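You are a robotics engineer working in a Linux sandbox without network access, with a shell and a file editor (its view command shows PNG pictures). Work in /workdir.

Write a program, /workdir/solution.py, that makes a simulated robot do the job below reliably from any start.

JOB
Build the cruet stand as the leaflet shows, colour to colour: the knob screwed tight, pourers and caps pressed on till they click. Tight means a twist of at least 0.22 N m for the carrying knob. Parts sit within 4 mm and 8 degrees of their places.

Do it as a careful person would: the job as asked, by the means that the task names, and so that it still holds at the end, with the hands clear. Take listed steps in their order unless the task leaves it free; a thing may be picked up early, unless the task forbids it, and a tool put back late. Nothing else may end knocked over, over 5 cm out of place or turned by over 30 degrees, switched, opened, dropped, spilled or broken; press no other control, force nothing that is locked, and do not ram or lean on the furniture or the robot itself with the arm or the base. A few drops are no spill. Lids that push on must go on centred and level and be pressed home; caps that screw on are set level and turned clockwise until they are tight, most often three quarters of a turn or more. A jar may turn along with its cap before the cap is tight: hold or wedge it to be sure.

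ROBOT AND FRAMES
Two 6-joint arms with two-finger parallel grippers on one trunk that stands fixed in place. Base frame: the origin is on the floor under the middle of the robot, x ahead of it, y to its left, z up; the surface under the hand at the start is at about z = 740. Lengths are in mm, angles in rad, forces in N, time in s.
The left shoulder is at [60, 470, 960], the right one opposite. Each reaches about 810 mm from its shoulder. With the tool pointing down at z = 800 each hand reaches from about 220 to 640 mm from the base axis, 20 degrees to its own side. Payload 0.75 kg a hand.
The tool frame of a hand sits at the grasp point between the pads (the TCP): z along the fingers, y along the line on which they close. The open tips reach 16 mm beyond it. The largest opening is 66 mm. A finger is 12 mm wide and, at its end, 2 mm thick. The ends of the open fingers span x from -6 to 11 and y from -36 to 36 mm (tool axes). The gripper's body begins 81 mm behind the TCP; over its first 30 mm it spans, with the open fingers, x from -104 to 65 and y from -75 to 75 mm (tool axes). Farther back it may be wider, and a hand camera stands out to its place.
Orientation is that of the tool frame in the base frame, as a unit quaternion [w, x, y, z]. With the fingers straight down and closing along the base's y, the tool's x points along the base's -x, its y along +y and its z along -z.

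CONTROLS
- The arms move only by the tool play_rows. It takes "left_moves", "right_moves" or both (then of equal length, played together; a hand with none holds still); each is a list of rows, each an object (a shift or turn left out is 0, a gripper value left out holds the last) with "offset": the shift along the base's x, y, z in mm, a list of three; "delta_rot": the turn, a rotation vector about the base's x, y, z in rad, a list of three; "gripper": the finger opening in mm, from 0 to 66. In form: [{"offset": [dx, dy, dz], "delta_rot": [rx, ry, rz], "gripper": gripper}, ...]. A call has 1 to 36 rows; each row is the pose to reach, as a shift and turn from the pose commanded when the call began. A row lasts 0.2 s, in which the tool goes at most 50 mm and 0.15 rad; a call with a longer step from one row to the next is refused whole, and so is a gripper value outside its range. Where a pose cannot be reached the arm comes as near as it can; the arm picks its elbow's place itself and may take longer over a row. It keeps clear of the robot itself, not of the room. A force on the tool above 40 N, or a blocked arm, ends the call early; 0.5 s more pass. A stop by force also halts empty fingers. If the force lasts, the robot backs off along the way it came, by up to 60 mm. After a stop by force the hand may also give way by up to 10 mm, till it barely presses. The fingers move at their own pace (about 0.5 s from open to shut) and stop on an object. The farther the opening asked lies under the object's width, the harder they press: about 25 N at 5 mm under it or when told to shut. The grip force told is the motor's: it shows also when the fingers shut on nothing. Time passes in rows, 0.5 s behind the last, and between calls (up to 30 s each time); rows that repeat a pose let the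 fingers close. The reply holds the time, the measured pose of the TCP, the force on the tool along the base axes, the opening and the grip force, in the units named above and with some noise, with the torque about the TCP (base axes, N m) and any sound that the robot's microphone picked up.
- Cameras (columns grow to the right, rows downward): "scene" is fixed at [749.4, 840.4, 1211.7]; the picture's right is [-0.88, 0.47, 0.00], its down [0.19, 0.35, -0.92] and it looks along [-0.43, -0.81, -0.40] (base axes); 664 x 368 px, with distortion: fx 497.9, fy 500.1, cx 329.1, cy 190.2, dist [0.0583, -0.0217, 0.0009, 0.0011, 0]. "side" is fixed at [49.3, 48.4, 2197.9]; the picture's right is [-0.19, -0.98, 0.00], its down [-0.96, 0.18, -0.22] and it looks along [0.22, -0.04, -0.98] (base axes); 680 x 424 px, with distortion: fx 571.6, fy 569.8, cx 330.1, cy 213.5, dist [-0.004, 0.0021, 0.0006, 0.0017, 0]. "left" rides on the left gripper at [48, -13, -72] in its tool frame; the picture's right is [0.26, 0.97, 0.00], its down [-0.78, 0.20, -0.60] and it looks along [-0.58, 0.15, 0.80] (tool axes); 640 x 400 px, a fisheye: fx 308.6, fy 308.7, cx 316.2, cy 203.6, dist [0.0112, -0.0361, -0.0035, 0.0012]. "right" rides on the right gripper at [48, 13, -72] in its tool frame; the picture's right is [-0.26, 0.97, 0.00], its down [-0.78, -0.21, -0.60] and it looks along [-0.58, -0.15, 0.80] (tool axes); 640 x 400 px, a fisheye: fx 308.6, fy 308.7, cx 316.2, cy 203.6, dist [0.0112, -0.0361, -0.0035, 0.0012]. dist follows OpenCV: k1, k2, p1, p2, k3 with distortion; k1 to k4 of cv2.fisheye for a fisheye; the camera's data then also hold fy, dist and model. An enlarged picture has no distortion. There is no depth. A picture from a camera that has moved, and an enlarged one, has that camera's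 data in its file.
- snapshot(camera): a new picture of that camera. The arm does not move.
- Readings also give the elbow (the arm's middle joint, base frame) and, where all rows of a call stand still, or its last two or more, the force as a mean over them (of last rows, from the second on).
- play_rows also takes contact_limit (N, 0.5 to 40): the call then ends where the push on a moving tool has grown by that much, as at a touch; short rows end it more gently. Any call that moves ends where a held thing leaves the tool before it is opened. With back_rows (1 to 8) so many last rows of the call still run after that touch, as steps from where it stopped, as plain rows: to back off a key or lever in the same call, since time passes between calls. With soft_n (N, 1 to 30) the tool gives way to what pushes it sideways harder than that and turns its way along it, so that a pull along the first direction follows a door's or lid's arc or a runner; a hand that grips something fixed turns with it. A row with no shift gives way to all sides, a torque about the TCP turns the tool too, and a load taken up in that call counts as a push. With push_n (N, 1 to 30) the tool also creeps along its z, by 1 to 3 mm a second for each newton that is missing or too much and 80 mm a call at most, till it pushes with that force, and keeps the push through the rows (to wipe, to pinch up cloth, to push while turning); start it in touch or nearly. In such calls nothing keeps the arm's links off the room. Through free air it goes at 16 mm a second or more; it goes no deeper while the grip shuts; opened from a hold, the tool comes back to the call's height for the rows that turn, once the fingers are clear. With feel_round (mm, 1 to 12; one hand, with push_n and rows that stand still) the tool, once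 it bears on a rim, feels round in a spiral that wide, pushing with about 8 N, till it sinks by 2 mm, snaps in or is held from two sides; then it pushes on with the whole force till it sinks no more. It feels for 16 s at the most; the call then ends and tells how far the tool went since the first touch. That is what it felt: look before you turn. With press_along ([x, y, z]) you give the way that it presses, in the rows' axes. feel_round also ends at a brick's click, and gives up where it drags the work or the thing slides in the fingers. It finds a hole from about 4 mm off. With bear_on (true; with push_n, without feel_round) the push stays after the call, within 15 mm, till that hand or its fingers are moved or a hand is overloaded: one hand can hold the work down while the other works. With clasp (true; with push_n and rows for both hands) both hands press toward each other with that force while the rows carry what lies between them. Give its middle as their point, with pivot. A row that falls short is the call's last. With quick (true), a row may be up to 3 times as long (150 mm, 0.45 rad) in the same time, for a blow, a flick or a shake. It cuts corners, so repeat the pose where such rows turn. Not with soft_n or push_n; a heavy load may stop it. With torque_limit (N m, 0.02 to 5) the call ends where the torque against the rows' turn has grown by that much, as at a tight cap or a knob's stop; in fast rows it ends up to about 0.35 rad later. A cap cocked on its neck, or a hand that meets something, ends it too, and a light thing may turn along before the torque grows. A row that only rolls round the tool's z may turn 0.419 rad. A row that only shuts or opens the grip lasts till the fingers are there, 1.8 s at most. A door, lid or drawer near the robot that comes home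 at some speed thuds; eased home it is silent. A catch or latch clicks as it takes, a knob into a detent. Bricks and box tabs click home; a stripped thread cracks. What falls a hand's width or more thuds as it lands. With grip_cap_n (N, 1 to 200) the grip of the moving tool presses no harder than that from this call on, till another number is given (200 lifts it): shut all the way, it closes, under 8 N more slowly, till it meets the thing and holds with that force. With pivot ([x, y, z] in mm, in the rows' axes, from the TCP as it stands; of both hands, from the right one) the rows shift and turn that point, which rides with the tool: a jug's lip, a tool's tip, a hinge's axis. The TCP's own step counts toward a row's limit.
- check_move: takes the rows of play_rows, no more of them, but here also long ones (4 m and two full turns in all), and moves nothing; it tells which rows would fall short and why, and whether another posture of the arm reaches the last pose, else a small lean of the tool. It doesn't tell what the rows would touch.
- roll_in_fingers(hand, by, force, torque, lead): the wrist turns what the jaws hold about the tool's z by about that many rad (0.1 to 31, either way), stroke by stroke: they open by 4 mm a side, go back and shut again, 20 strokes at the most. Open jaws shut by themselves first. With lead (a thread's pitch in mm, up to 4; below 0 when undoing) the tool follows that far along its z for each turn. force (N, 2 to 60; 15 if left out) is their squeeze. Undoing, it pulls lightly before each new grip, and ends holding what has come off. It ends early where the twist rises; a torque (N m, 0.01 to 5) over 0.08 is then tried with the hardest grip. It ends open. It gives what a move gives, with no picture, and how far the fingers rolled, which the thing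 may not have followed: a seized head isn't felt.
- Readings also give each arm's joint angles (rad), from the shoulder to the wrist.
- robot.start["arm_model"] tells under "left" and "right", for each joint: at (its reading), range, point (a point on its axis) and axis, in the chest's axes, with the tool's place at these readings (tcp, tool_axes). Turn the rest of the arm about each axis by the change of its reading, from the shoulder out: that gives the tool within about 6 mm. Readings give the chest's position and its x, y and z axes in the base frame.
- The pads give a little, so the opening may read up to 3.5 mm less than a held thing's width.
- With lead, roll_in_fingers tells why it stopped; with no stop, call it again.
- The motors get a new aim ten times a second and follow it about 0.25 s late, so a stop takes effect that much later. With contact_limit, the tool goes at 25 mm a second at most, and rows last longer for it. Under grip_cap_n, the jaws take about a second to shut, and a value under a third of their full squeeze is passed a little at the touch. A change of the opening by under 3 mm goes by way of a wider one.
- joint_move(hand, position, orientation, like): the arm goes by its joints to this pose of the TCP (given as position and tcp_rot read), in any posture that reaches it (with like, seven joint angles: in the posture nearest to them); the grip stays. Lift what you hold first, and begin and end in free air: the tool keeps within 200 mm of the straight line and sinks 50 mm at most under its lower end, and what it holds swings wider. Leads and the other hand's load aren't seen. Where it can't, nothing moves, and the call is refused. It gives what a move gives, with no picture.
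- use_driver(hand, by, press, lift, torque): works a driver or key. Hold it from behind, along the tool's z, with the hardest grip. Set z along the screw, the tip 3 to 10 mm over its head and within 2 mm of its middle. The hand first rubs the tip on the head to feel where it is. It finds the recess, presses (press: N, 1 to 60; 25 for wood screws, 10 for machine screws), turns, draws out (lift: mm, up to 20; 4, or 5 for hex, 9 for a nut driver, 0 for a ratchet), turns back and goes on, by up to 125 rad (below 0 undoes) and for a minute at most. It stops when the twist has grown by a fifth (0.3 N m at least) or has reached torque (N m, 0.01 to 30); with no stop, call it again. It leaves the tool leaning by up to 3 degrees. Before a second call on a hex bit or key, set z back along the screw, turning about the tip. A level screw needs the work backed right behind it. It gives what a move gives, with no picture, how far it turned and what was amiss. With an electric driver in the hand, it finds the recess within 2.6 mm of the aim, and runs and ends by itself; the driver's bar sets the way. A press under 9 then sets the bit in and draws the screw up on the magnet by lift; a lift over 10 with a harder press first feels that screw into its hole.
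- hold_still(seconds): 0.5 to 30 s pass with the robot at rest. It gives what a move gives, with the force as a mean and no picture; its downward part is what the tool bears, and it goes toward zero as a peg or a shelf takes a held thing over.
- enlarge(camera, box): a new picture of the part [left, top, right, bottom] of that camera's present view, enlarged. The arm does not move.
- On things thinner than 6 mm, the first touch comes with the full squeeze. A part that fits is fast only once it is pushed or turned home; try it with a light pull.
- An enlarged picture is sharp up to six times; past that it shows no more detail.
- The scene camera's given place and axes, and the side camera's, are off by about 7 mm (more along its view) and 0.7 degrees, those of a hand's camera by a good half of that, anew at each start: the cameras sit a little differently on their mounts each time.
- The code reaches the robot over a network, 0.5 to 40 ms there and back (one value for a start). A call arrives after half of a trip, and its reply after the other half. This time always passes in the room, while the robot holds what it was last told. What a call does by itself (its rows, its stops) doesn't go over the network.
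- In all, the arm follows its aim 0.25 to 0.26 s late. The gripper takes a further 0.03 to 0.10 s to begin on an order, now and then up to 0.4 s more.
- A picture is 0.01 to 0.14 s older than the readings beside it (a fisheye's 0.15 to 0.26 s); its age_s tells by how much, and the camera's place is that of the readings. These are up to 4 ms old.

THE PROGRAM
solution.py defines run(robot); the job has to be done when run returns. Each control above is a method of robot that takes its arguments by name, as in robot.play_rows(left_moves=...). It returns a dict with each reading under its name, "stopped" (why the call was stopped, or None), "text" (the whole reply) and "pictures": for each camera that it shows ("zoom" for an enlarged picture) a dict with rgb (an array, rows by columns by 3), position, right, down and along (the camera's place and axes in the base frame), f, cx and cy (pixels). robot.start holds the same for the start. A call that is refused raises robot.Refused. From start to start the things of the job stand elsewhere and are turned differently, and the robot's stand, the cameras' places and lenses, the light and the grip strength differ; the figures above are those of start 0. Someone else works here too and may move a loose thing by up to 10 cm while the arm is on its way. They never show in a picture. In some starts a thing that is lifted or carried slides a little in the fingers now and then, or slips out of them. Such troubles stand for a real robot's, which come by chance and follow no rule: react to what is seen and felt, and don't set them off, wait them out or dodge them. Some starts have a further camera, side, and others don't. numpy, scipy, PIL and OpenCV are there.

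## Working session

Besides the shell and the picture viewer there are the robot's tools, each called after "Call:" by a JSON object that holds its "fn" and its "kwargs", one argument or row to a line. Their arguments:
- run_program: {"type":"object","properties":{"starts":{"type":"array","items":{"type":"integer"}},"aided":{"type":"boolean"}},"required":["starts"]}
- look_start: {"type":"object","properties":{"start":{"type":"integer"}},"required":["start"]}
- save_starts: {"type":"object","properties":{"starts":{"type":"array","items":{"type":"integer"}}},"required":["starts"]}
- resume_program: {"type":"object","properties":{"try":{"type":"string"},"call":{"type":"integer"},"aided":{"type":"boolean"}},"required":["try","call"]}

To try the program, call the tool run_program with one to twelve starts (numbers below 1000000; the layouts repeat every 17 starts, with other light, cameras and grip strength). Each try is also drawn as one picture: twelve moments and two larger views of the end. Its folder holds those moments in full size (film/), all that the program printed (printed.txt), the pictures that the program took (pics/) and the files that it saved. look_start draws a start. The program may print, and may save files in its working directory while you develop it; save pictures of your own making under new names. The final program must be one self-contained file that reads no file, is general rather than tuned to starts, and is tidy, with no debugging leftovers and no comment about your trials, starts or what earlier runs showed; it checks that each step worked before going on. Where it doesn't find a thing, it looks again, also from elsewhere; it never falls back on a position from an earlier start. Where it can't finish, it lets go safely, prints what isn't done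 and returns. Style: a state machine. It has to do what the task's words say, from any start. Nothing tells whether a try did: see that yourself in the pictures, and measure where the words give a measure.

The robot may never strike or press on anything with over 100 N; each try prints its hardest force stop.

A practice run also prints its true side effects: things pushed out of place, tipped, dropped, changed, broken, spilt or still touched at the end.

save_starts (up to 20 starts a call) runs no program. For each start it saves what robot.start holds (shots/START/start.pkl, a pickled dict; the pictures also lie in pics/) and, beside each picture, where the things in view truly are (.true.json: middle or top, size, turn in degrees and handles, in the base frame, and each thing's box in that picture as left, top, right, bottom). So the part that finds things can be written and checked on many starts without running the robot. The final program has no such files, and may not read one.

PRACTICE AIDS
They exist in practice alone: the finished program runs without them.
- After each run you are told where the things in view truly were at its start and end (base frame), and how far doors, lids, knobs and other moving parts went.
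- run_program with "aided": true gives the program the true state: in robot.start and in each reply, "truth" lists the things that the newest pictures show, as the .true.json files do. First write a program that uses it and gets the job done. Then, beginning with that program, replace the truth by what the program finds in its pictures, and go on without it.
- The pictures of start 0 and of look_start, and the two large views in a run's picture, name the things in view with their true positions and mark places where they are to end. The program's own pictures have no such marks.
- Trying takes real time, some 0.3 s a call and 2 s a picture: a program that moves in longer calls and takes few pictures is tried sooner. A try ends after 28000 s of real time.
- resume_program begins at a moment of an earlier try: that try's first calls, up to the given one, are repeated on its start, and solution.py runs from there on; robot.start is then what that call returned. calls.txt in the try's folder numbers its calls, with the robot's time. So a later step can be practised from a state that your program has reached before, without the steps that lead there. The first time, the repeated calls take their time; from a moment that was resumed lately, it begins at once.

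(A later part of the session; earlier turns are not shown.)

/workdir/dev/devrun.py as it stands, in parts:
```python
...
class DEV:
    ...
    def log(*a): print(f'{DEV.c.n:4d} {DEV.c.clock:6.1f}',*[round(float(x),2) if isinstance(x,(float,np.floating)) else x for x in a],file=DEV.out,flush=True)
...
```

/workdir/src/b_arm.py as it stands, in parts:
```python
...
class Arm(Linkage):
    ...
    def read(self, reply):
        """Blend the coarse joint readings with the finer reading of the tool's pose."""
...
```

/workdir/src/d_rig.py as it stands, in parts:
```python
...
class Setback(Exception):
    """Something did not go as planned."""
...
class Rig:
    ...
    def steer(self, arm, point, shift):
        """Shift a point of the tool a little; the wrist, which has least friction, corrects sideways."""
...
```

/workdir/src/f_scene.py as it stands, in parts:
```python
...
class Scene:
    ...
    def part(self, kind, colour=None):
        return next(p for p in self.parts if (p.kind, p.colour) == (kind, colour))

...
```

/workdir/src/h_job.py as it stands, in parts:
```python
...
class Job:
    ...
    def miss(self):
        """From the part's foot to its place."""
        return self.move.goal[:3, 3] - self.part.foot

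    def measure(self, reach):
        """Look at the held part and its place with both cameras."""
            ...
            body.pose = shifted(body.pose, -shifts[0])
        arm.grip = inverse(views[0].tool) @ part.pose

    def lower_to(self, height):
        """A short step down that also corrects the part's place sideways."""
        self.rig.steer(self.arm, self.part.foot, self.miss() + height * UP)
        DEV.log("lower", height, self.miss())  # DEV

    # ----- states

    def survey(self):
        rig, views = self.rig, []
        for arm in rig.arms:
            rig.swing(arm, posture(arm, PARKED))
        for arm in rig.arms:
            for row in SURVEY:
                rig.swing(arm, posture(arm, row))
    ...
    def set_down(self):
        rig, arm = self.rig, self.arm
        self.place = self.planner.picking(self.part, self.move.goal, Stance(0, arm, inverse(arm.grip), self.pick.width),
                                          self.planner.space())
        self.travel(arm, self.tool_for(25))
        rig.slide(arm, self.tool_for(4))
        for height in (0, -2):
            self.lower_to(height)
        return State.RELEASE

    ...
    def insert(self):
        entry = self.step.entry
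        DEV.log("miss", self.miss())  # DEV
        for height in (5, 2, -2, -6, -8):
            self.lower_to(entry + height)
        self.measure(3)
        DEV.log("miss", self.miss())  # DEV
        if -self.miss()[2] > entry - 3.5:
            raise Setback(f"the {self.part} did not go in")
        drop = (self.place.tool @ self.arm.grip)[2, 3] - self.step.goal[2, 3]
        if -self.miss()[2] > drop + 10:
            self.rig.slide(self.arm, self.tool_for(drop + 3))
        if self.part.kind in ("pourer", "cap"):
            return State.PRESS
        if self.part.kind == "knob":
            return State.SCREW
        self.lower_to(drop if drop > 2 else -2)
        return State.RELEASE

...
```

```bash
cd /workdir; cat src/e_find.py src/f_scene.py; cat dev/devrun.py dev/go.sh dev/lib.py dev/offl.py dev/p1.py dev/m.py
```

```text
# --------------------------------------------------------------------------- finding things

# The tilts, in degrees, at which a part can come to rest.
RESTING_TILTS = {"stand": [0], "cruet": [0, 90], "column": [0, 90], "knob": [0, 83, 180],
                 "pourer": [0, 55, 70, 90, 110], "collar": [0, 28, 90], "washer": [0], "cap": [0, 90]}
LOOSE, UPRIGHT = np.array([8, 8, 5, 0.2, 0.2, 0.2]), np.array([3, 3, 1, 0.002, 0.002, 0.05])


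class Evidence:
    """What a set of wide views tells about the space over the table, on a grid."""

    CORNER = np.array([150.0, -740.0, TABLE_Z + 2])
    EXTENT = np.array([720, 1440, 100])
    CELL, FINE = 4.0, 2.0

    def __init__(self, views):
        self.views = views

    def flatten(self, view, image, z, cell):
        """The picture thrown onto a level plane; rows run along x, columns along y."""
        scale = len(image) / len(view.rgb)
        lens = np.r_[np.c_[np.eye(2) * view.f, view.centre] * scale, [UP]]
        plane = np.c_[[0, cell, 0], [cell, 0, 0], np.r_[self.CORNER[:2], z] - view.eye]
        return cv2.warpPerspective(image, lens @ view.pose[:3, :3].T @ plane,
                                   (self.EXTENT[1::-1] / cell).astype(int),
                                   flags=cv2.INTER_LINEAR | cv2.WARP_INVERSE_MAP)

    def table_colour(self):
        rgb = np.vstack([self.flatten(v, v.rgb * v.clear_mask[..., None], TABLE_Z, 10)[17:50, 20:125]
                         for v in self.views]).reshape(-1, 3).astype(float)
        rgb = rgb[rgb[:, 0] > 70]
        warmth = rgb[:, 0] / (rgb[:, 2] + 1)
        low, high = np.percentile(warmth, [55, 92])
        return np.median(rgb[(warmth > low) & (warmth < high)], 0)

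    @cached_property
    def votes(self):
        """For each colour and cell, the share of the views that see that colour there."""
        shape = (self.EXTENT / self.CELL).astype(int)
        total = np.zeros((shape[2], 3, *shape[:2], 3), np.float32)
        for view in self.views:
            rgb = view.pyramid[1] * view.arm.gain.astype(np.float32)
            layers = np.dstack(likeness(rgb, *TINTS) + [np.ones_like(rgb[..., 0])])
            layers = (layers * 255).astype(np.uint8) * view.clear_mask[::2, ::2, None]
            for k, image in enumerate(np.dsplit(layers, 3)):
                image = image.copy()
                for level, z in zip(total, self.CORNER[2] + self.CELL * np.arange(shape[2])):
                    cv2.accumulate(self.flatten(view, image, z, self.CELL), level[k])
        total = total.transpose(1, 4, 2, 3, 0).reshape(9, *shape)
        return dict(zip(TINTS, total[:-1] / (total[-1] + 100)))

    def strokes(self, z):
        """The edges that the views agree on at a height; a complex number holds twice their angle."""
        total, count = 0, 1
        for view in self.views:
            grey = np.log(view.rgb.mean(2, dtype=np.float32) + 15)
            flat = self.flatten(view, grey, z, self.FINE)
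            seen = cv2.erode(self.flatten(view, view.clear_mask, z, self.FINE), np.ones((5, 5)))
            slope = (cv2.Sobel(flat, -1, 0, 1) + 1j * cv2.Sobel(flat, -1, 1, 0)) ** 2
            total, count = total + seen * slope / (abs(slope) + 0.1), count + seen
        return total / count

    def flat_places(self, part, z, yaws):
        """For each fine cell, the best match of the part's outline from above, and its yaw."""
        points, tangents = [np.vstack(rows) for rows in list(zip(
            *[piece.edges(1e5 * UP, self.FINE) for piece in part.pieces if piece.weight == 1]))[:2]]
        spectrum, scores = fft.fft2(self.strokes(z)), []
        for yaw in yaws:
            stencil = np.zeros_like(spectrum)
            cells = np.round(-points @ rot_z(yaw).T / self.FINE).astype(int)
            np.add.at(stencil, (cells[:, 0], cells[:, 1]),
                      -((tangents[:, 0] - 1j * tangents[:, 1]) * np.exp(-1j * yaw)) ** 2)
            scores.append(fft.ifft2(spectrum * fft.fft2(stencil)).real / len(points))
        return np.max(scores, 0), yaws[np.argmax(scores, 0)]

    def flat_poses(self, part, foot_z, top, yaws, count, apart):
        scores, best_yaw = self.flat_places(part, foot_z + top, yaws)
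        for _ in range(count):
            cell = np.unravel_index(scores.argmax(), scores.shape)
            yield scores[cell], frame(np.r_[self.CORNER[:2] + np.multiply(cell, self.FINE), foot_z],
                                      rot_z(best_yaw[cell]))
            cv2.circle(scores, (int(cell[1]), int(cell[0])), int(apart / self.FINE), -1, -1)

    def table_edges(self):
        """The x of the table's near edge and the y of its right edge."""
        strokes = self.strokes(TABLE_Z).real
        near = ndimage.maximum_filter1d(strokes[15:100, 100:620], 5, 0).sum(1).argmax() + 15
        right = ndimage.maximum_filter1d(-strokes[80:, :115], 3, 1).sum(0).argmax()
        return self.CORNER[:2] + np.array([near, right]) * self.FINE

    def vote(self, colour, points):
        cells = ((points - self.CORNER) / self.CELL + 0.5).astype(np.int32)
        volume = self.votes[colour]
        return volume.take(np.ravel_multi_index(np.moveaxis(cells, -1, 0), volume.shape, "clip"))

    def colour_score(self, part, rot, feet):
        """How well the part's colours fill it, and no more than it, with its foot at these places."""
        inside, outside = [], []
        for colour, core, halo in colour_probes(part.kind, part.colour):
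            inside.append(self.vote(colour, feet[:, None] + core @ rot.T).mean(1))
            outside.append(self.vote(colour, feet[:, None] + halo @ rot.T).mean(1))
        return np.prod(inside, 0) ** (1 / len(inside)) - 0.7 * np.mean(outside, 0)

    def coloured_poses(self, part, ground, count):
        """The likeliest resting poses of a part; ground(places) is the height that bears it."""
        colour, core, _ = colour_probes(part.kind, part.colour)[-1]
        width = max(1, round(np.ptp(core[:, 0]) / self.CELL / 2))
        peaks = ndimage.uniform_filter(self.votes[colour], (width, width, 1)).max(2)
        spots = self.CORNER + self.CELL * np.c_[np.argwhere(peaks >= 0), np.zeros(peaks.size)]
        spots = spots[np.argsort(-peaks.ravel())[:4000]]
        spots[:, 2] = ground(spots)
        spots = spots[np.isfinite(spots[:, 2])][:400]
        found = []
        for tilt in np.radians(RESTING_TILTS[part.kind]):
            turns = 48 if part.kind == "stand" else 16 if 0 < tilt < 3 else 1
            for rot in [rot_z(k * 2 * np.pi / turns) @ rot_y(tilt) for k in range(turns)]:
                feet = spots - np.r_[(rot @ core.mean(0))[:2], (part.skin @ rot[2]).min()]
                scores = self.colour_score(part, rot, feet) + 0.04 * (tilt == 0)
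                found += [(scores[k], frame(feet[k], rot), spots[k]) for k in np.argsort(-scores)[:120]]
        found.sort(key=lambda entry: -entry[0])
        chosen = []
        for score, pose, spot in found:
            if all(norm(at - spot) > 11 or other[:3, 2] @ pose[:3, 2] < 0.8 for _, other, at in chosen):
                chosen.append((score, pose, spot))
            if len(chosen) == count or score < found[0][0] - 0.25:
                break
        return [entry[:2] for entry in chosen]

    def explain(self, part):
        """Take a found part's colours out of the votes."""
        reach = np.array([-1, 1])[:, None] * (part.radius + 10)
        low, high = np.clip((part.middle + reach - self.CORNER) / self.CELL, 0, self.EXTENT / self.CELL)
        cells = np.mgrid[tuple(map(slice, low.astype(int), high.astype(int)))].reshape(3, -1)
        local = apply(inverse(part.pose), self.CORNER + cells.T * self.CELL)
        for piece in part.pieces:
            distance = piece.distance(local)
            for colour, volume in self.votes.items():
                volume[tuple(cells[:, distance < (5 if colour == piece.colour else 0)])] = 0


@lru_cache(maxsize=None)
def colour_probes(kind, colour):
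    """For each coloured piece of a part: its colour, points in it and points round the part."""
    part, probes = Part(kind, colour), []
    rng = np.random.default_rng(0)
    for piece in part.pieces:
        if piece.colour in TINTS:
            points = rng.uniform(piece.low - 10, piece.high + 10, (20000, 3))
            clear = np.min([other.distance(points) for other in part.pieces], 0)
            probes.append((piece.colour, points[piece.distance(points) < 0.1][:60],
                           points[(clear > 5) & (clear < 10)][:60]))
    return probes


def best_views(views, part, screens, count):
    """The views that show the part best, from different sides."""
    probes = apply(part.pose, part.skin[:: 1 + len(part.skin) // 20])
    worth = []
    for view in views:
        pixels = view.project(probes)[0].astype(np.float32)
        seen = cv2.remap(view.clear_mask, pixels[None], None, cv2.INTER_NEAREST)[0] > 0
        for screen in screens:
            if seen.any() and screen.may_hide(part, view.eye):
                seen &= ~screen.hides(probes, view.eye)
        worth.append(seen.mean() ** 2 * view.f / norm(part.middle - view.eye))
    worth, chosen = np.array(worth), []
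    sights = unit(np.array([view.eye for view in views]) - part.middle)
    while len(chosen) < count and worth.max() > 0.05:
        chosen.append(views[worth.argmax()])
        worth *= np.minimum(1, norm(sights - sights[worth.argmax()]) / 0.7)
    return chosen


def settle(part, views, screens, reach):
    """Fit a resting part to the views; one that is nearly upright is taken to be so."""
    fit({part: UPRIGHT * 2 if part.kind in ("stand", "tray") else LOOSE}, views, screens, reach, 0.3)
    if angle_between(part.axis, UP) < 0.9 / part.radius:
        part.pose = turned(part.pose, rot_between(part.axis, UP), part.middle)
        fit({part: UPRIGHT}, views, screens, 0, 0.3)


def mouth_evidence(cap, views):
    """Above 0 where the cap's hole shows at its foot, below 0 where it shows at its other end."""
    evidence = 0.0
    for view, (z, sign) in itertools.product(views, ((0, 1), (cap.height, -1))):
        points = apply(cap.pose, np.vstack([ring(2.2, z, 12), ring(5.2, z, 12)]))
        facing = -sign * cap.axis @ unit(view.eye - cap.middle)
        pixels = view.project(points)[0]
        if facing > 0.3 and pixels.min() > 0 and pixels.max() < len(view.rgb):
            rgb = view.sample(pixels[None], 1)[0] * view.arm.gain
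            if likeness(rgb[12:], cap.colour)[0].mean() > 0.7:
                middle, rim = np.log(rgb.max(1) + 12).reshape(2, -1)
                hollow = abs(np.median(rim) - middle).mean()
                evidence += sign * facing * np.clip(hollow - 0.08, -0.08, 0.08)
    return evidence


def find_leaflet(views, points):
    """The leaflet's easel, from the points that were matched on its face and from its outline."""
    points = points[(points[:, 0] > 550) & (points[:, 0] < 950) & (abs(points[:, 2] - 890) < 135)]
    best = []
    for yaw in np.arange(-0.7, 0.7, 0.01):
        local = (points - TABLE_Z * UP) @ rot_z(yaw)
        foot = local[:, 0] - local[:, 2] * np.tan(np.radians(30))
        near = abs(foot - foot[:, None]) < 3
        members = near[near.sum(1).argmax()]
        if members.sum() > len(best):
            best = local[members]
            middle = np.percentile(best[:, 1], [2, 98]).mean()
            pose = frame(rot_z(yaw) @ [foot[members].mean(), middle, TABLE_Z], rot_z(yaw))
    face = [Block([(z * np.tan(np.radians(30)) + x, y, z) for x in (-0.5, 0) for y in (-210, 210) for z in (6, 264)])]
    views = best_views(views, Body(face, pose), [], 5)
    boards = [Body(face, pose @ frame([0, y, 0])) for y in range(-72, 73, 12)]
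    for board in boards:
        fit({board: np.array([3, 10, 1, 0.002, 0.002, 0.05])}, views, [], 9, 0.3)
    easel = [(x, y, z) for x, z in ((-2, 0), (153, 268), (190, 0)) for y in (-212, 212)]
    return Body([Block(easel)], max(boards, key=lambda board: board.match).pose)


SURE = 0.6


class Scene:
    """Everything on the table, as last seen."""

    def __init__(self, views, points):
        evidence = Evidence(views)
        self.near_edge, self.right_edge = evidence.table_edges()
        self.leaflet = find_leaflet(views, points)
        self.table, deck, wall = [Body([Block.box(*sides)], frame()) for sides in (
            [(self.near_edge, 1000), (-900, 900), (600, TABLE_Z)],
            [(-300, 190), (-900, 900), (600, 836)],
            [(-300, 1000), (-1000, self.right_edge - 15), (600, 1600)])]
        self.fixtures = [self.leaflet, deck, wall]
        self.stand = Part("stand")
        self.parts = [self.stand, *[Part("cruet", colour) for colour in COLOURS[::-1]],
                      Part("column"), Part("knob"), *[Part("pourer", colour) for colour in COLOURS],
                      Part("guard"), Part("collar"), Part("washer"),
                      *[Part("cap", colour) for colour in COLOURS]]
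        self.trays = []
        self.find_trays(evidence)
        self.find(self.parts, evidence)

    def part(self, kind, colour=None):
        return next(p for p in self.parts if (p.kind, p.colour) == (kind, colour))

    def others(self, *parts):
        return [p for p in self.parts if p.pose is not None and p not in parts]

    @property
    def floors(self):
        return [self.table, *[Body(tray.pieces[:1], tray.pose) for tray in self.trays]]

    def ground(self, places):
        """The height of the table or tray under each place; infinite off the table."""
        heights = np.full(len(places), TABLE_Z)
        for tray in self.trays:
            local = apply(inverse(tray.pose), places)
            heights[(abs(local[:, :2]) < tray.bounds[1][:2]).all(1)] += TRAY_HEIGHT
        off = (places[:, 0] < self.near_edge) | (abs(places[:, 1] - self.right_edge - 595) > 595)
        off |= self.leaflet.pieces[0].distance(apply(inverse(self.leaflet.pose), places) * [1, 1, 0] + UP) < 0
        return np.where(off, np.inf, heights)

    def find_trays(self, evidence):
        trays = []
        for _, pose in evidence.flat_poses(Part("tray"), TABLE_Z, TRAY_HEIGHT, np.arange(-0.4, 0.41, 0.02), 2, 270):
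            shade = np.median([view.sample(view.project(apply(pose, ring(60, 8, 12)))[0][None], 2) * view.arm.gain
                               for view in best_views(evidence.views, Part("tray", None, pose), [], 4)])
            trays.append((shade, pose))
        trays.sort(key=lambda entry: entry[0])
        self.trays = [Part("tray", colour, pose) for colour, (_, pose) in zip(("grey", "white"), trays)]
        for tray in self.trays:
            settle(tray, best_views(evidence.views, tray, [], 6), [], 5)

    def find(self, parts, evidence):
        """Search the whole table for these parts. One that isn't found is left without a pose."""
        for part in parts:
            part.pose = None
        for known in self.others():
            evidence.explain(known)
        for part in parts:
            if part.kind == "guard":
                poses = [found for z in (TABLE_Z, TABLE_Z + TRAY_HEIGHT) for found in
                         evidence.flat_poses(part, z, 3, np.arange(0, np.pi / 2, 0.035), 1, 0)]
            else:
                poses = [found for lift in ((0, 8) if part.kind == "washer" else (0,)) for found in
                         evidence.coloured_poses(part, lambda places: self.ground(places) + lift, 24)]
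            best = 0.15
            part.dbg = []  # DEV
            for score, pose in poses:
                trial = part.at(pose)
                views = best_views(evidence.views, trial, self.others(part), 7)
                settle(trial, views, self.others(part), 9)
                if part.kind != "guard":
                    score = evidence.colour_score(part, trial.pose[:3, :3], trial.foot[None])[0]
                merit = trial.match * np.sqrt(max(score, 0))
                part.dbg.append((round(float(score), 2), round(float(trial.match), 2), trial.middle.round(), round(float(trial.axis[2]), 2)))  # DEV
                if merit > best:
                    best, part.pose, part.match = merit, trial.pose, trial.match
                    if trial.match > SURE and trial.axis[2] > 0.999:
                        break
            if part.pose is not None:
                evidence.explain(part)


"""solution.py for development: runs src/ with logging, checkpoints and resume."""
import sys; sys.path.insert(0,'/workdir/dev')
import lib, traceback, json
from lib import *
np.set_printoptions(precision=1)
class Counter:
    def __init__(s,robot,n): s.r=robot; s.n=n; s.start=robot.start; s.Refused=robot.Refused; s.clock=robot.start.get('clock',0)
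    def __getattr__(s,name):
        def f(**k):
            s.n+=1; r=getattr(s.r,name)(**k); s.clock=r.get('clock',s.clock); s.last=name
            if r.get('truth'): DEV.truth.update({t['name']:t for t in r['truth']})
            odd=[l for l in r['text'].split('\n') if l and not l.startswith(('left','right','chest','clock'))]
            if name!='enlarge' and (odd or r['stopped']): DEV.log('!!',name,r['stopped'],odd)
            return r
        return f
class DEV:
    truth={}; k=0; cfg={}
    def log(*a): print(f'{DEV.c.n:4d} {DEV.c.clock:6.1f}',*[round(float(x),2) if isinstance(x,(float,np.floating)) else x for x in a],file=DEV.out,flush=True)
    def desc(st):
        if not st: return 'NONE'
        z=st.tool[:3,2]; return f"{st.arm.name[0]}{st.cost:.1f} l{np.degrees(np.arccos(-z[2]))*(1 if st.tool[2,0]<0 else -1):.0f} h{np.degrees(np.arctan2(z[1],z[0])):.0f} w{st.width:.0f}"
    def state(job):
        DEV.log('==',job.state.name,getattr(job,'part',''),f'real {time.time()-DEV.t0:.0f}')
        if job.state.name in ('CHOOSE','CARRY','ALIGN','PRESS','SCREW','SEARCH','REACH','INSPECT'):
            if getattr(DEV.c,'last','')=='enlarge' and job.state.name!='REACH': job.rig.call('hold_still',seconds=.5)
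            r,job.rig.robot=job.rig.robot,None
            os.makedirs('ck',exist_ok=True); pickle.dump(job,open(f'ck/{DEV.c.n}.pkl','wb')); job.rig.robot=r
            if job.state.name!='REACH': DEV.log('   checkpoint')
        if DEV.cfg.get('stop') and eval(DEV.cfg['stop'],dict(job=job,s=job.state.name,n=DEV.c.n,done=sum(s.done for s in getattr(job,'steps',[])))): raise KeyboardInterrupt
    def survey(job,views,points):
        DEV.log('calib',calibrate.dbg,' '.join(f'{p.kind[:3]}{p.match:.2f}' if p.pose is not None else f'NO {p}' for p in job.scene.parts))
        pickle.dump((job.rig.arms,views,dict(DEV.truth),points),open(f'survey{DEV.c.n}.pkl','wb'))
    def look(tag,views,bodies,screens,shifts,before):
        os.makedirs('look',exist_ok=True); sh=np.zeros((len(views),3)) if shifts is None else shifts
        DEV.log(tag,*[f'| {b} m{b.match:.2f} d{b.middle-b.at(p).middle} t{np.degrees(angle_between(b.axis,UP)):.1f}' for b,p in zip(bodies,before)],'' if shifts is None else f'| link {shifts[-1]-shifts[0]}')
        cv2.imwrite(f'look/{DEV.c.n:04d}_{tag}.jpg',np.hstack([overlay(v,bodies,screens,s) for v,s in zip(views,sh)]),[cv2.IMWRITE_JPEG_QUALITY,88])
        pickle.dump((views,bodies,before,screens,sh),open(f'look/{DEV.c.n:04d}_{tag}.pkl','wb'))
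lib.DEV=DEV
def run(robot):
    DEV.cfg=cfg=json.load(open('/workdir/dev/cfg.json')); DEV.out=open('log.txt','w'); DEV.t0=time.time()
    if robot.start.get('clock',1)>0:
        job=pickle.load(open(f"/workdir/runs/{cfg['try']}/ck/{cfg['call']}.pkl",'rb')); job.rig.robot=DEV.c=Counter(robot,cfg['call'])
        q=[a.q for a in job.rig.arms]; job.rig.call('hold_still',seconds=.5); DEV.log('resumed',[norm(a.q-x) for a,x in zip(job.rig.arms,q)])
    else: DEV.c=Counter(robot,0); job=Job(DEV.c)
    try:
        if cfg.get('exec'): exec(open(cfg['exec']).read(),dict(globals(),job=job,rig=job.rig))
        else: job.run()
    except KeyboardInterrupt: DEV.log('STOP')
    except Exception: DEV.log('CRASH',traceback.format_exc())
    DEV.log('END real',time.time()-DEV.t0)
#!/bin/bash
# go.sh '{"stop": "done>=2", "try": "...", "call": n, "exec": "file"}'
echo "$1" > /workdir/dev/cfg.json; cp /workdir/dev/devrun.py /workdir/solution.py; cd /workdir/dev && python -c "import lib"; date
import glob,pickle,time,sys,os
_src=''.join(open(f).read() for f in sorted(glob.glob('/workdir/src/[a-y]_*.py')))
open('/tmp/lib_%d.py'%os.getpid(),'w').write(_src)
exec(compile(_src,'/tmp/lib_%d.py'%os.getpid(),'exec'))
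np.set_printoptions(precision=2,suppress=True,linewidth=200)
def look_pose(arm,eye,at,roll=0):
    z=unit(np.array(at,float)-eye); d=unit(UP-z*z[2]); R=np.c_[np.cross(d,z),d,z]@rot_z(roll)
    return frame(eye,R)@inverse(arm.mount)

NAMES={'cruet stand':('stand',None),'olive oil cruet':('cruet','green'),'sesame oil cruet':('cruet','yellow'),'wine vinegar cruet':('cruet','red'),'cider vinegar cruet':('cruet','blue'),'beech column':('column',None),'neck guard':('guard',None),'beech collar':('collar',None),'brass washer':('washer',None),'carrying knob':('knob',None),**{c+' pourer':('pourer',c) for c in COLOURS},**{c+' dust cap':('cap',c) for c in COLOURS}}
def true_part(t):
    p=Part(*NAMES[t['name']]); p.pose=frame([*t['centre'][:2],t['foot_top_z'][0]],rot_z(np.radians(t['yaw']+180*(p.kind=='stand')))); return p
def overlay(v,bodies,screens=(),shift=0,sp=None,crop=None,size=None):
    k=1; lo=np.zeros(2); im=v.rgb[:,:,::-1].copy()
    if crop is not None:
        c,d=v.project(crop[0]); r=crop[1]*v.f/d; lo=c-r; k=size/(2*r)
        im=cv2.warpAffine(im,np.c_[np.eye(2)*k,-lo*k],(size,size),flags=cv2.INTER_CUBIC)
    for b in bodies:
        P,n,w,_=visible_edges(b,v,sp or max(.7,7*norm(b.middle-v.eye)/v.f/k),[*bodies,*screens,*v.hands])
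        for u,ww in zip((v.project(P-shift)[0]-lo)*k,w): cv2.circle(im,tuple(int(x) for x in u*16),12,(255,0,255) if ww==1 else (255,255,0),-1,cv2.LINE_AA,4)
    return im[::-1,::-1].copy()
from mont import montage
def _slim(drop):
    return lambda self:{k:v for k,v in self.__dict__.items() if k not in drop}
View.__getstate__=_slim(('pyramid','clear_mask')); Lathe.__getstate__=_slim(('depth_table',)); Body.__getstate__=_slim(('skin',))
def _part(kind,colour,d):
    p=Part(kind,colour); p.__dict__.update(d); return p
Part.__reduce__=lambda p:(_part,(p.kind,p.colour,{k:v for k,v in p.__dict__.items() if k not in('pieces','skin','bounds','radius')}))
from lib import *
def load(s):
    arms,V,T,X=pickle.load(open(f'sv/{s}.pkl','rb')); S=pickle.load(open(f'sv/scene{s}.pkl','rb'))
    if not hasattr(S,'table'): S.table=S.fixtures.pop(1)
    rig=Rig.__new__(Rig); rig.arms=arms
    for a in arms: a.q=posture(a,PARKED); a.opening=66
    return rig,S
def desc(st):
    if not st: return 'NONE'
    z=st.tool[:3,2]; return f"{st.arm.name[0]}{st.cost:.1f} l{np.degrees(np.arccos(-z[2]))*(1 if st.tool[2,0]<0 else -1):.0f} h{np.degrees(np.arctan2(z[1],z[0])):.0f} w{st.width:.0f}"
from offl import *
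for s in map(int,sys.argv[1:]):
    rig,S=load(s); P=Planner(rig,S); steps=leaflet_steps(S); t=time.time(); out=[]
    for i,a in ((0,0),(9,1),(13,1)): steps[i:i+4]=sorted(steps[i:i+4],key=lambda st:-norm(apply(S.stand.pose,[*SEAT_SPOTS[st.part.colour],0])-rig.arms[a].shoulder))
    for st in steps:
        m=f'{st.part.kind[:4]}{(st.part.colour or " ")[0]}'
        for k in range(3 if st.part.pose is not None else 0):
            t0=time.time()
            try: b,mv=P.transfer(st)
            except Setback as e: out.append(m+' FAIL'); break
            m+=' '+desc(b)
            if mv is st:
                if k or b.cost>2: out.append(m)
                break
            m+=f' -> {mv.goal[:3,3].round()} {mv.goal[:3,2].round(1)} ({time.time()-t0:.0f}s)'; st.part.pose=mv.goal
        else: out.append(m+' LOOP')
        st.part.pose=st.goal
    print(s%17,f'{time.time()-t:.0f}s',' | '.join(out),flush=True)
import sys,cv2,numpy as np
size=int(sys.argv[1]); cols=int(sys.argv[2]); T=[]
for f in sys.argv[3:]:
    im=cv2.imread(f)
    for t in np.hsplit(im,im.shape[1]//im.shape[0]):
        t=cv2.resize(t,(size,size),interpolation=cv2.INTER_AREA); cv2.putText(t,f.split('/')[-1][:-4],(4,14),0,.5,(255,255,255),1); T.append(t)
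T+=[T[0]*0]*(-len(T)%cols)
cv2.imwrite('/workdir/dev/a.png',np.vstack([np.hstack(T[i:i+cols]) for i in range(0,len(T),cols)]))
```

```bash
cd /workdir; cat runs/014_start171/log.txt; ls runs/014_start171 runs/014_start171/ck; tail -30 runs/014_start171/calls.txt
```

```text
   0    0.0 == SURVEY  real 0
  88   74.0 calib (np.float64(0.21328428725096069), 604) sta0.81 cru0.61 cru0.61 cru0.69 cru0.62 col0.86 kno0.82 pou0.88 pou0.89 pou0.93 pou0.74 gua0.92 col0.91 was0.83 cap0.90 cap0.93 cap0.95 cap0.90
  88   74.0 == CHOOSE  real 95
  88   74.0    checkpoint
  88   74.0 == LOOK red cruet real 95
  91  106.5 look | red cruet m0.61 d[ 0.1  0.  -0.3] t0.1 
  91  106.5 == REACH red cruet real 108
  91  106.5 pick l0.9 l60 h72 w48 True
  94  115.0 reach | red cruet m0.55 d[0.  0.2 0.2] t0.0 | link [ 0.1 -0.5 -0.6]
  94  115.0 == GRASP red cruet real 114
  95  116.4 grasp miss [-1.1 -0.3 -7.4]
  96  117.3 grasp miss [-0.7  1.6 -2.2]
  97  118.2 grasp miss [-1.2 -0.3 -3.7]
  98  119.1 grasp miss [ 1.3 -0.3  1.3]
  99  120.8 closed 47.3 33.3 48
 100  122.1 == CARRY red cruet real 120
 100  122.1    checkpoint
 100  122.1 place l1.0 l60 h-86 w48
 100  122.1 watch r-1.0 l43 h60 w0
 103  127.6 stand | stand m0.85 d[-0.5  0.4  0.4] t0.0 
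 105  139.9 == ALIGN red cruet real 135
 105  139.9    checkpoint
 108  141.0 measure | red cruet m0.35 d[-0.1 -1.1 -0. ] t0.3 | stand m0.76 d[-0.1 -0.4 -0.2] t0.0 | link [-0.2 -0.9 -0.5]
 112  143.3 measure | red cruet m0.46 d[ 0.  -1.   0.8] t1.1 | stand m0.72 d[0.2 0.7 0.3] t0.0 | link [ 0.1 -0.2 -0.5]
 112  143.3 == INSERT red cruet real 141
 112  143.3 miss [  0.4   3.2 -21.3]
 113  144.4 lower 17 [  1.4  -1.3 -15. ]
 114  145.3 lower 14 [  0.   -0.4 -15. ]
 115  146.2 lower 10 [ -1.    1.  -14.1]
 116  147.1 lower 6 [-0.8  1.  -8.2]
 117  148.0 lower 4 [-1.4  0.9 -8.2]
 120  149.1 measure | red cruet m0.53 d[ 0.2 -1.9  1. ] t1.0 | stand m0.69 d[0.1 0.2 0.2] t0.0 | link [ 0.1  0.2 -0.2]
 120  149.1 miss [-1.4  3.  -8.9]
 120  149.1 CRASH Traceback (most recent call last):
  File "solution.py", line 47, in run
    else: job.run()
          ~~~~~~~^^
  File "/tmp/lib_3417.py", line 1595, in run
    self.state = getattr(self, self.state.name.lower())()
                 ~~~~~~~~~~~~~~~~~~~~~~~~~~~~~~~~~~~~~~^^
  File "/tmp/lib_3417.py", line 1773, in insert
    raise Setback(f"the {self.part} did not go in")
lib.Setback: the red cruet did not go in

 120  149.1 END real 147.65
runs/014_start171:
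calls.txt
ck
film
film.png
log.txt
look
pics
printed.txt
solution.py
survey88.pkl

runs/014_start171/ck:
100.pkl
105.pkl
88.pkl
91.pkl
91 106.5 s enlarge
92 114.0 s play_rows
93 115.0 s hold_still
94 115.0 s enlarge
95 116.4 s play_rows
96 117.3 s play_rows
97 118.2 s play_rows
98 119.1 s play_rows
99 120.8 s play_rows
100 122.1 s play_rows
101 126.5 s play_rows
102 127.6 s hold_still
103 127.6 s enlarge
104 134.0 s play_rows
105 139.9 s play_rows
106 141.0 s hold_still
107 141.0 s enlarge
108 141.0 s enlarge
109 142.3 s play_rows
110 143.3 s hold_still
111 143.3 s enlarge
112 143.3 s enlarge
113 144.4 s play_rows
114 145.3 s play_rows
115 146.2 s play_rows
116 147.1 s play_rows
117 148.0 s play_rows
118 149.1 s hold_still
119 149.1 s enlarge
120 149.1 s enlarge
```

```bash
cd /workdir; python - <<'E'
import re
p='src/h_job.py'; s=open(p).read()
a=s.index('    def lower_to(self, height):'); b=s.index('    # ----- states')
s=s[:a]+'''    def lower_to(self, height, most_push=14):
        """Go down in short steps that also correct sideways. Tells whether the part got that low."""
        rig, arm = self.rig, self.arm
        aimed = -self.miss()[2]
        while (now := -self.miss()[2]) > height + 1 and now - aimed < most_push:
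            step = min(3.5, now - height + 1)
            rig.steer(arm, self.part.foot, np.r_[self.miss()[:2], -step])
            aimed -= step
            DEV.log("lower", height, "aimed", aimed, self.miss(), rig.reply[arm.name + "_force"])  # DEV
        return now <= height + 1

'''+s[b:]
a=s.index('        for height in (5, 2, -2, -6, -8):'); b=s.index('        drop = (self.place')
s=s[:a]+'''        self.lower_to(entry - 7)
        self.measure(3)
        DEV.log("miss", self.miss())  # DEV
        if -self.miss()[2] > entry - 3.5:
            raise Setback(f"the {self.part} did not go in")
'''+s[b:]
s=s.replace('''        for height in (0, -2):
            self.lower_to(height)
''','''        self.lower_to(-2, 6)
''').replace("self.lower_to(drop if drop > 2 else -2)","self.lower_to(drop if drop > 2 else -2, 7)")
open(p,'w').write(s)
E
dev/go.sh '{"stop":"s==\"SCREW\"","try":"014_start171","call":105}'
```

```text
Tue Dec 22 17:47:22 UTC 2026
```

Call:
{"fn": "resume_program", "kwargs": {
  "try": "014_start171",
  "call": 105,
  "aided": true
}}

```text
start 171: the program ran to its end; ended at 603 s after 309 calls; force stops 0; side effects: cs knob is still touched; picture: runs/015_start171/film.png
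truly, at the start (base frame, mm): cruet stand middle [513.0, 20.0, 823.0], turned -8.0 degrees; olive oil cruet middle [496.0, 464.0, 802.0], turned 67.0 degrees; sesame oil cruet middle [295.0, 231.0, 802.0], turned 53.0 degrees; wine vinegar cruet middle [609.0, 407.0, 810.0], turned -128.0 degrees; cider vinegar cruet middle [489.0, 229.0, 810.0], turned 24.0 degrees; beech column middle [516.0, 295.0, 799.0], turned -90.0 degrees; neck guard middle [534.0, -200.0, 756.0], turned -90.0 degrees; beech collar middle [333.0, 90.0, 746.0], turned 33.0 degrees; brass washer middle [371.0, 295.0, 757.0], turned -90.0 degrees; carrying knob middle [381.0, 415.0, 782.0], turned 50.0 degrees; green pourer middle [486.0, -380.0, 768.0], turned -69.0 degrees; yellow pourer middle [302.0, -78.0, 768.0], turned -150.0 degrees; red pourer middle [301.0, -382.0, 768.0], turned -130.0 degrees; blue pourer middle [290.0, -273.0, 768.0], turned 45.0 degrees; green dust cap middle [403.0, -122.0, 757.0], turned -39.0 degrees; yellow dust cap middle [369.0, -389.0, 749.0], turned 107.0 degrees
truly, at the end (base frame, mm): cruet stand middle [513.0, 20.0, 823.0], turned -8.0 degrees; olive oil cruet middle [454.0, 28.0, 820.0], turned -56.0 degrees; sesame oil cruet middle [506.0, -40.0, 820.0], turned -157.0 degrees; wine vinegar cruet middle [573.0, 12.0, 820.0], turned 73.0 degrees; cider vinegar cruet middle [522.0, 79.0, 820.0], turned -4.0 degrees; beech column middle [514.0, 20.0, 809.0], turned -146.0 degrees; neck guard middle [513.0, 20.0, 869.0], turned -8.0 degrees; beech collar middle [513.0, 20.0, 883.0], turned -23.0 degrees; brass washer middle [513.0, 20.0, 890.0], turned 88.0 degrees; carrying knob middle [513.0, 20.0, 932.0], turned -98.0 degrees; green pourer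 middle [486.0, -380.0, 768.0], turned -69.0 degrees; yellow pourer middle [302.0, -78.0, 768.0], turned -150.0 degrees; red pourer middle [301.0, -382.0, 768.0], turned -130.0 degrees; blue pourer middle [290.0, -273.0, 768.0], turned 45.0 degrees; green dust cap middle [403.0, -122.0, 757.0], turned -39.0 degrees; yellow dust cap middle [369.0, -389.0, 749.0], turned 107.0 degrees
```

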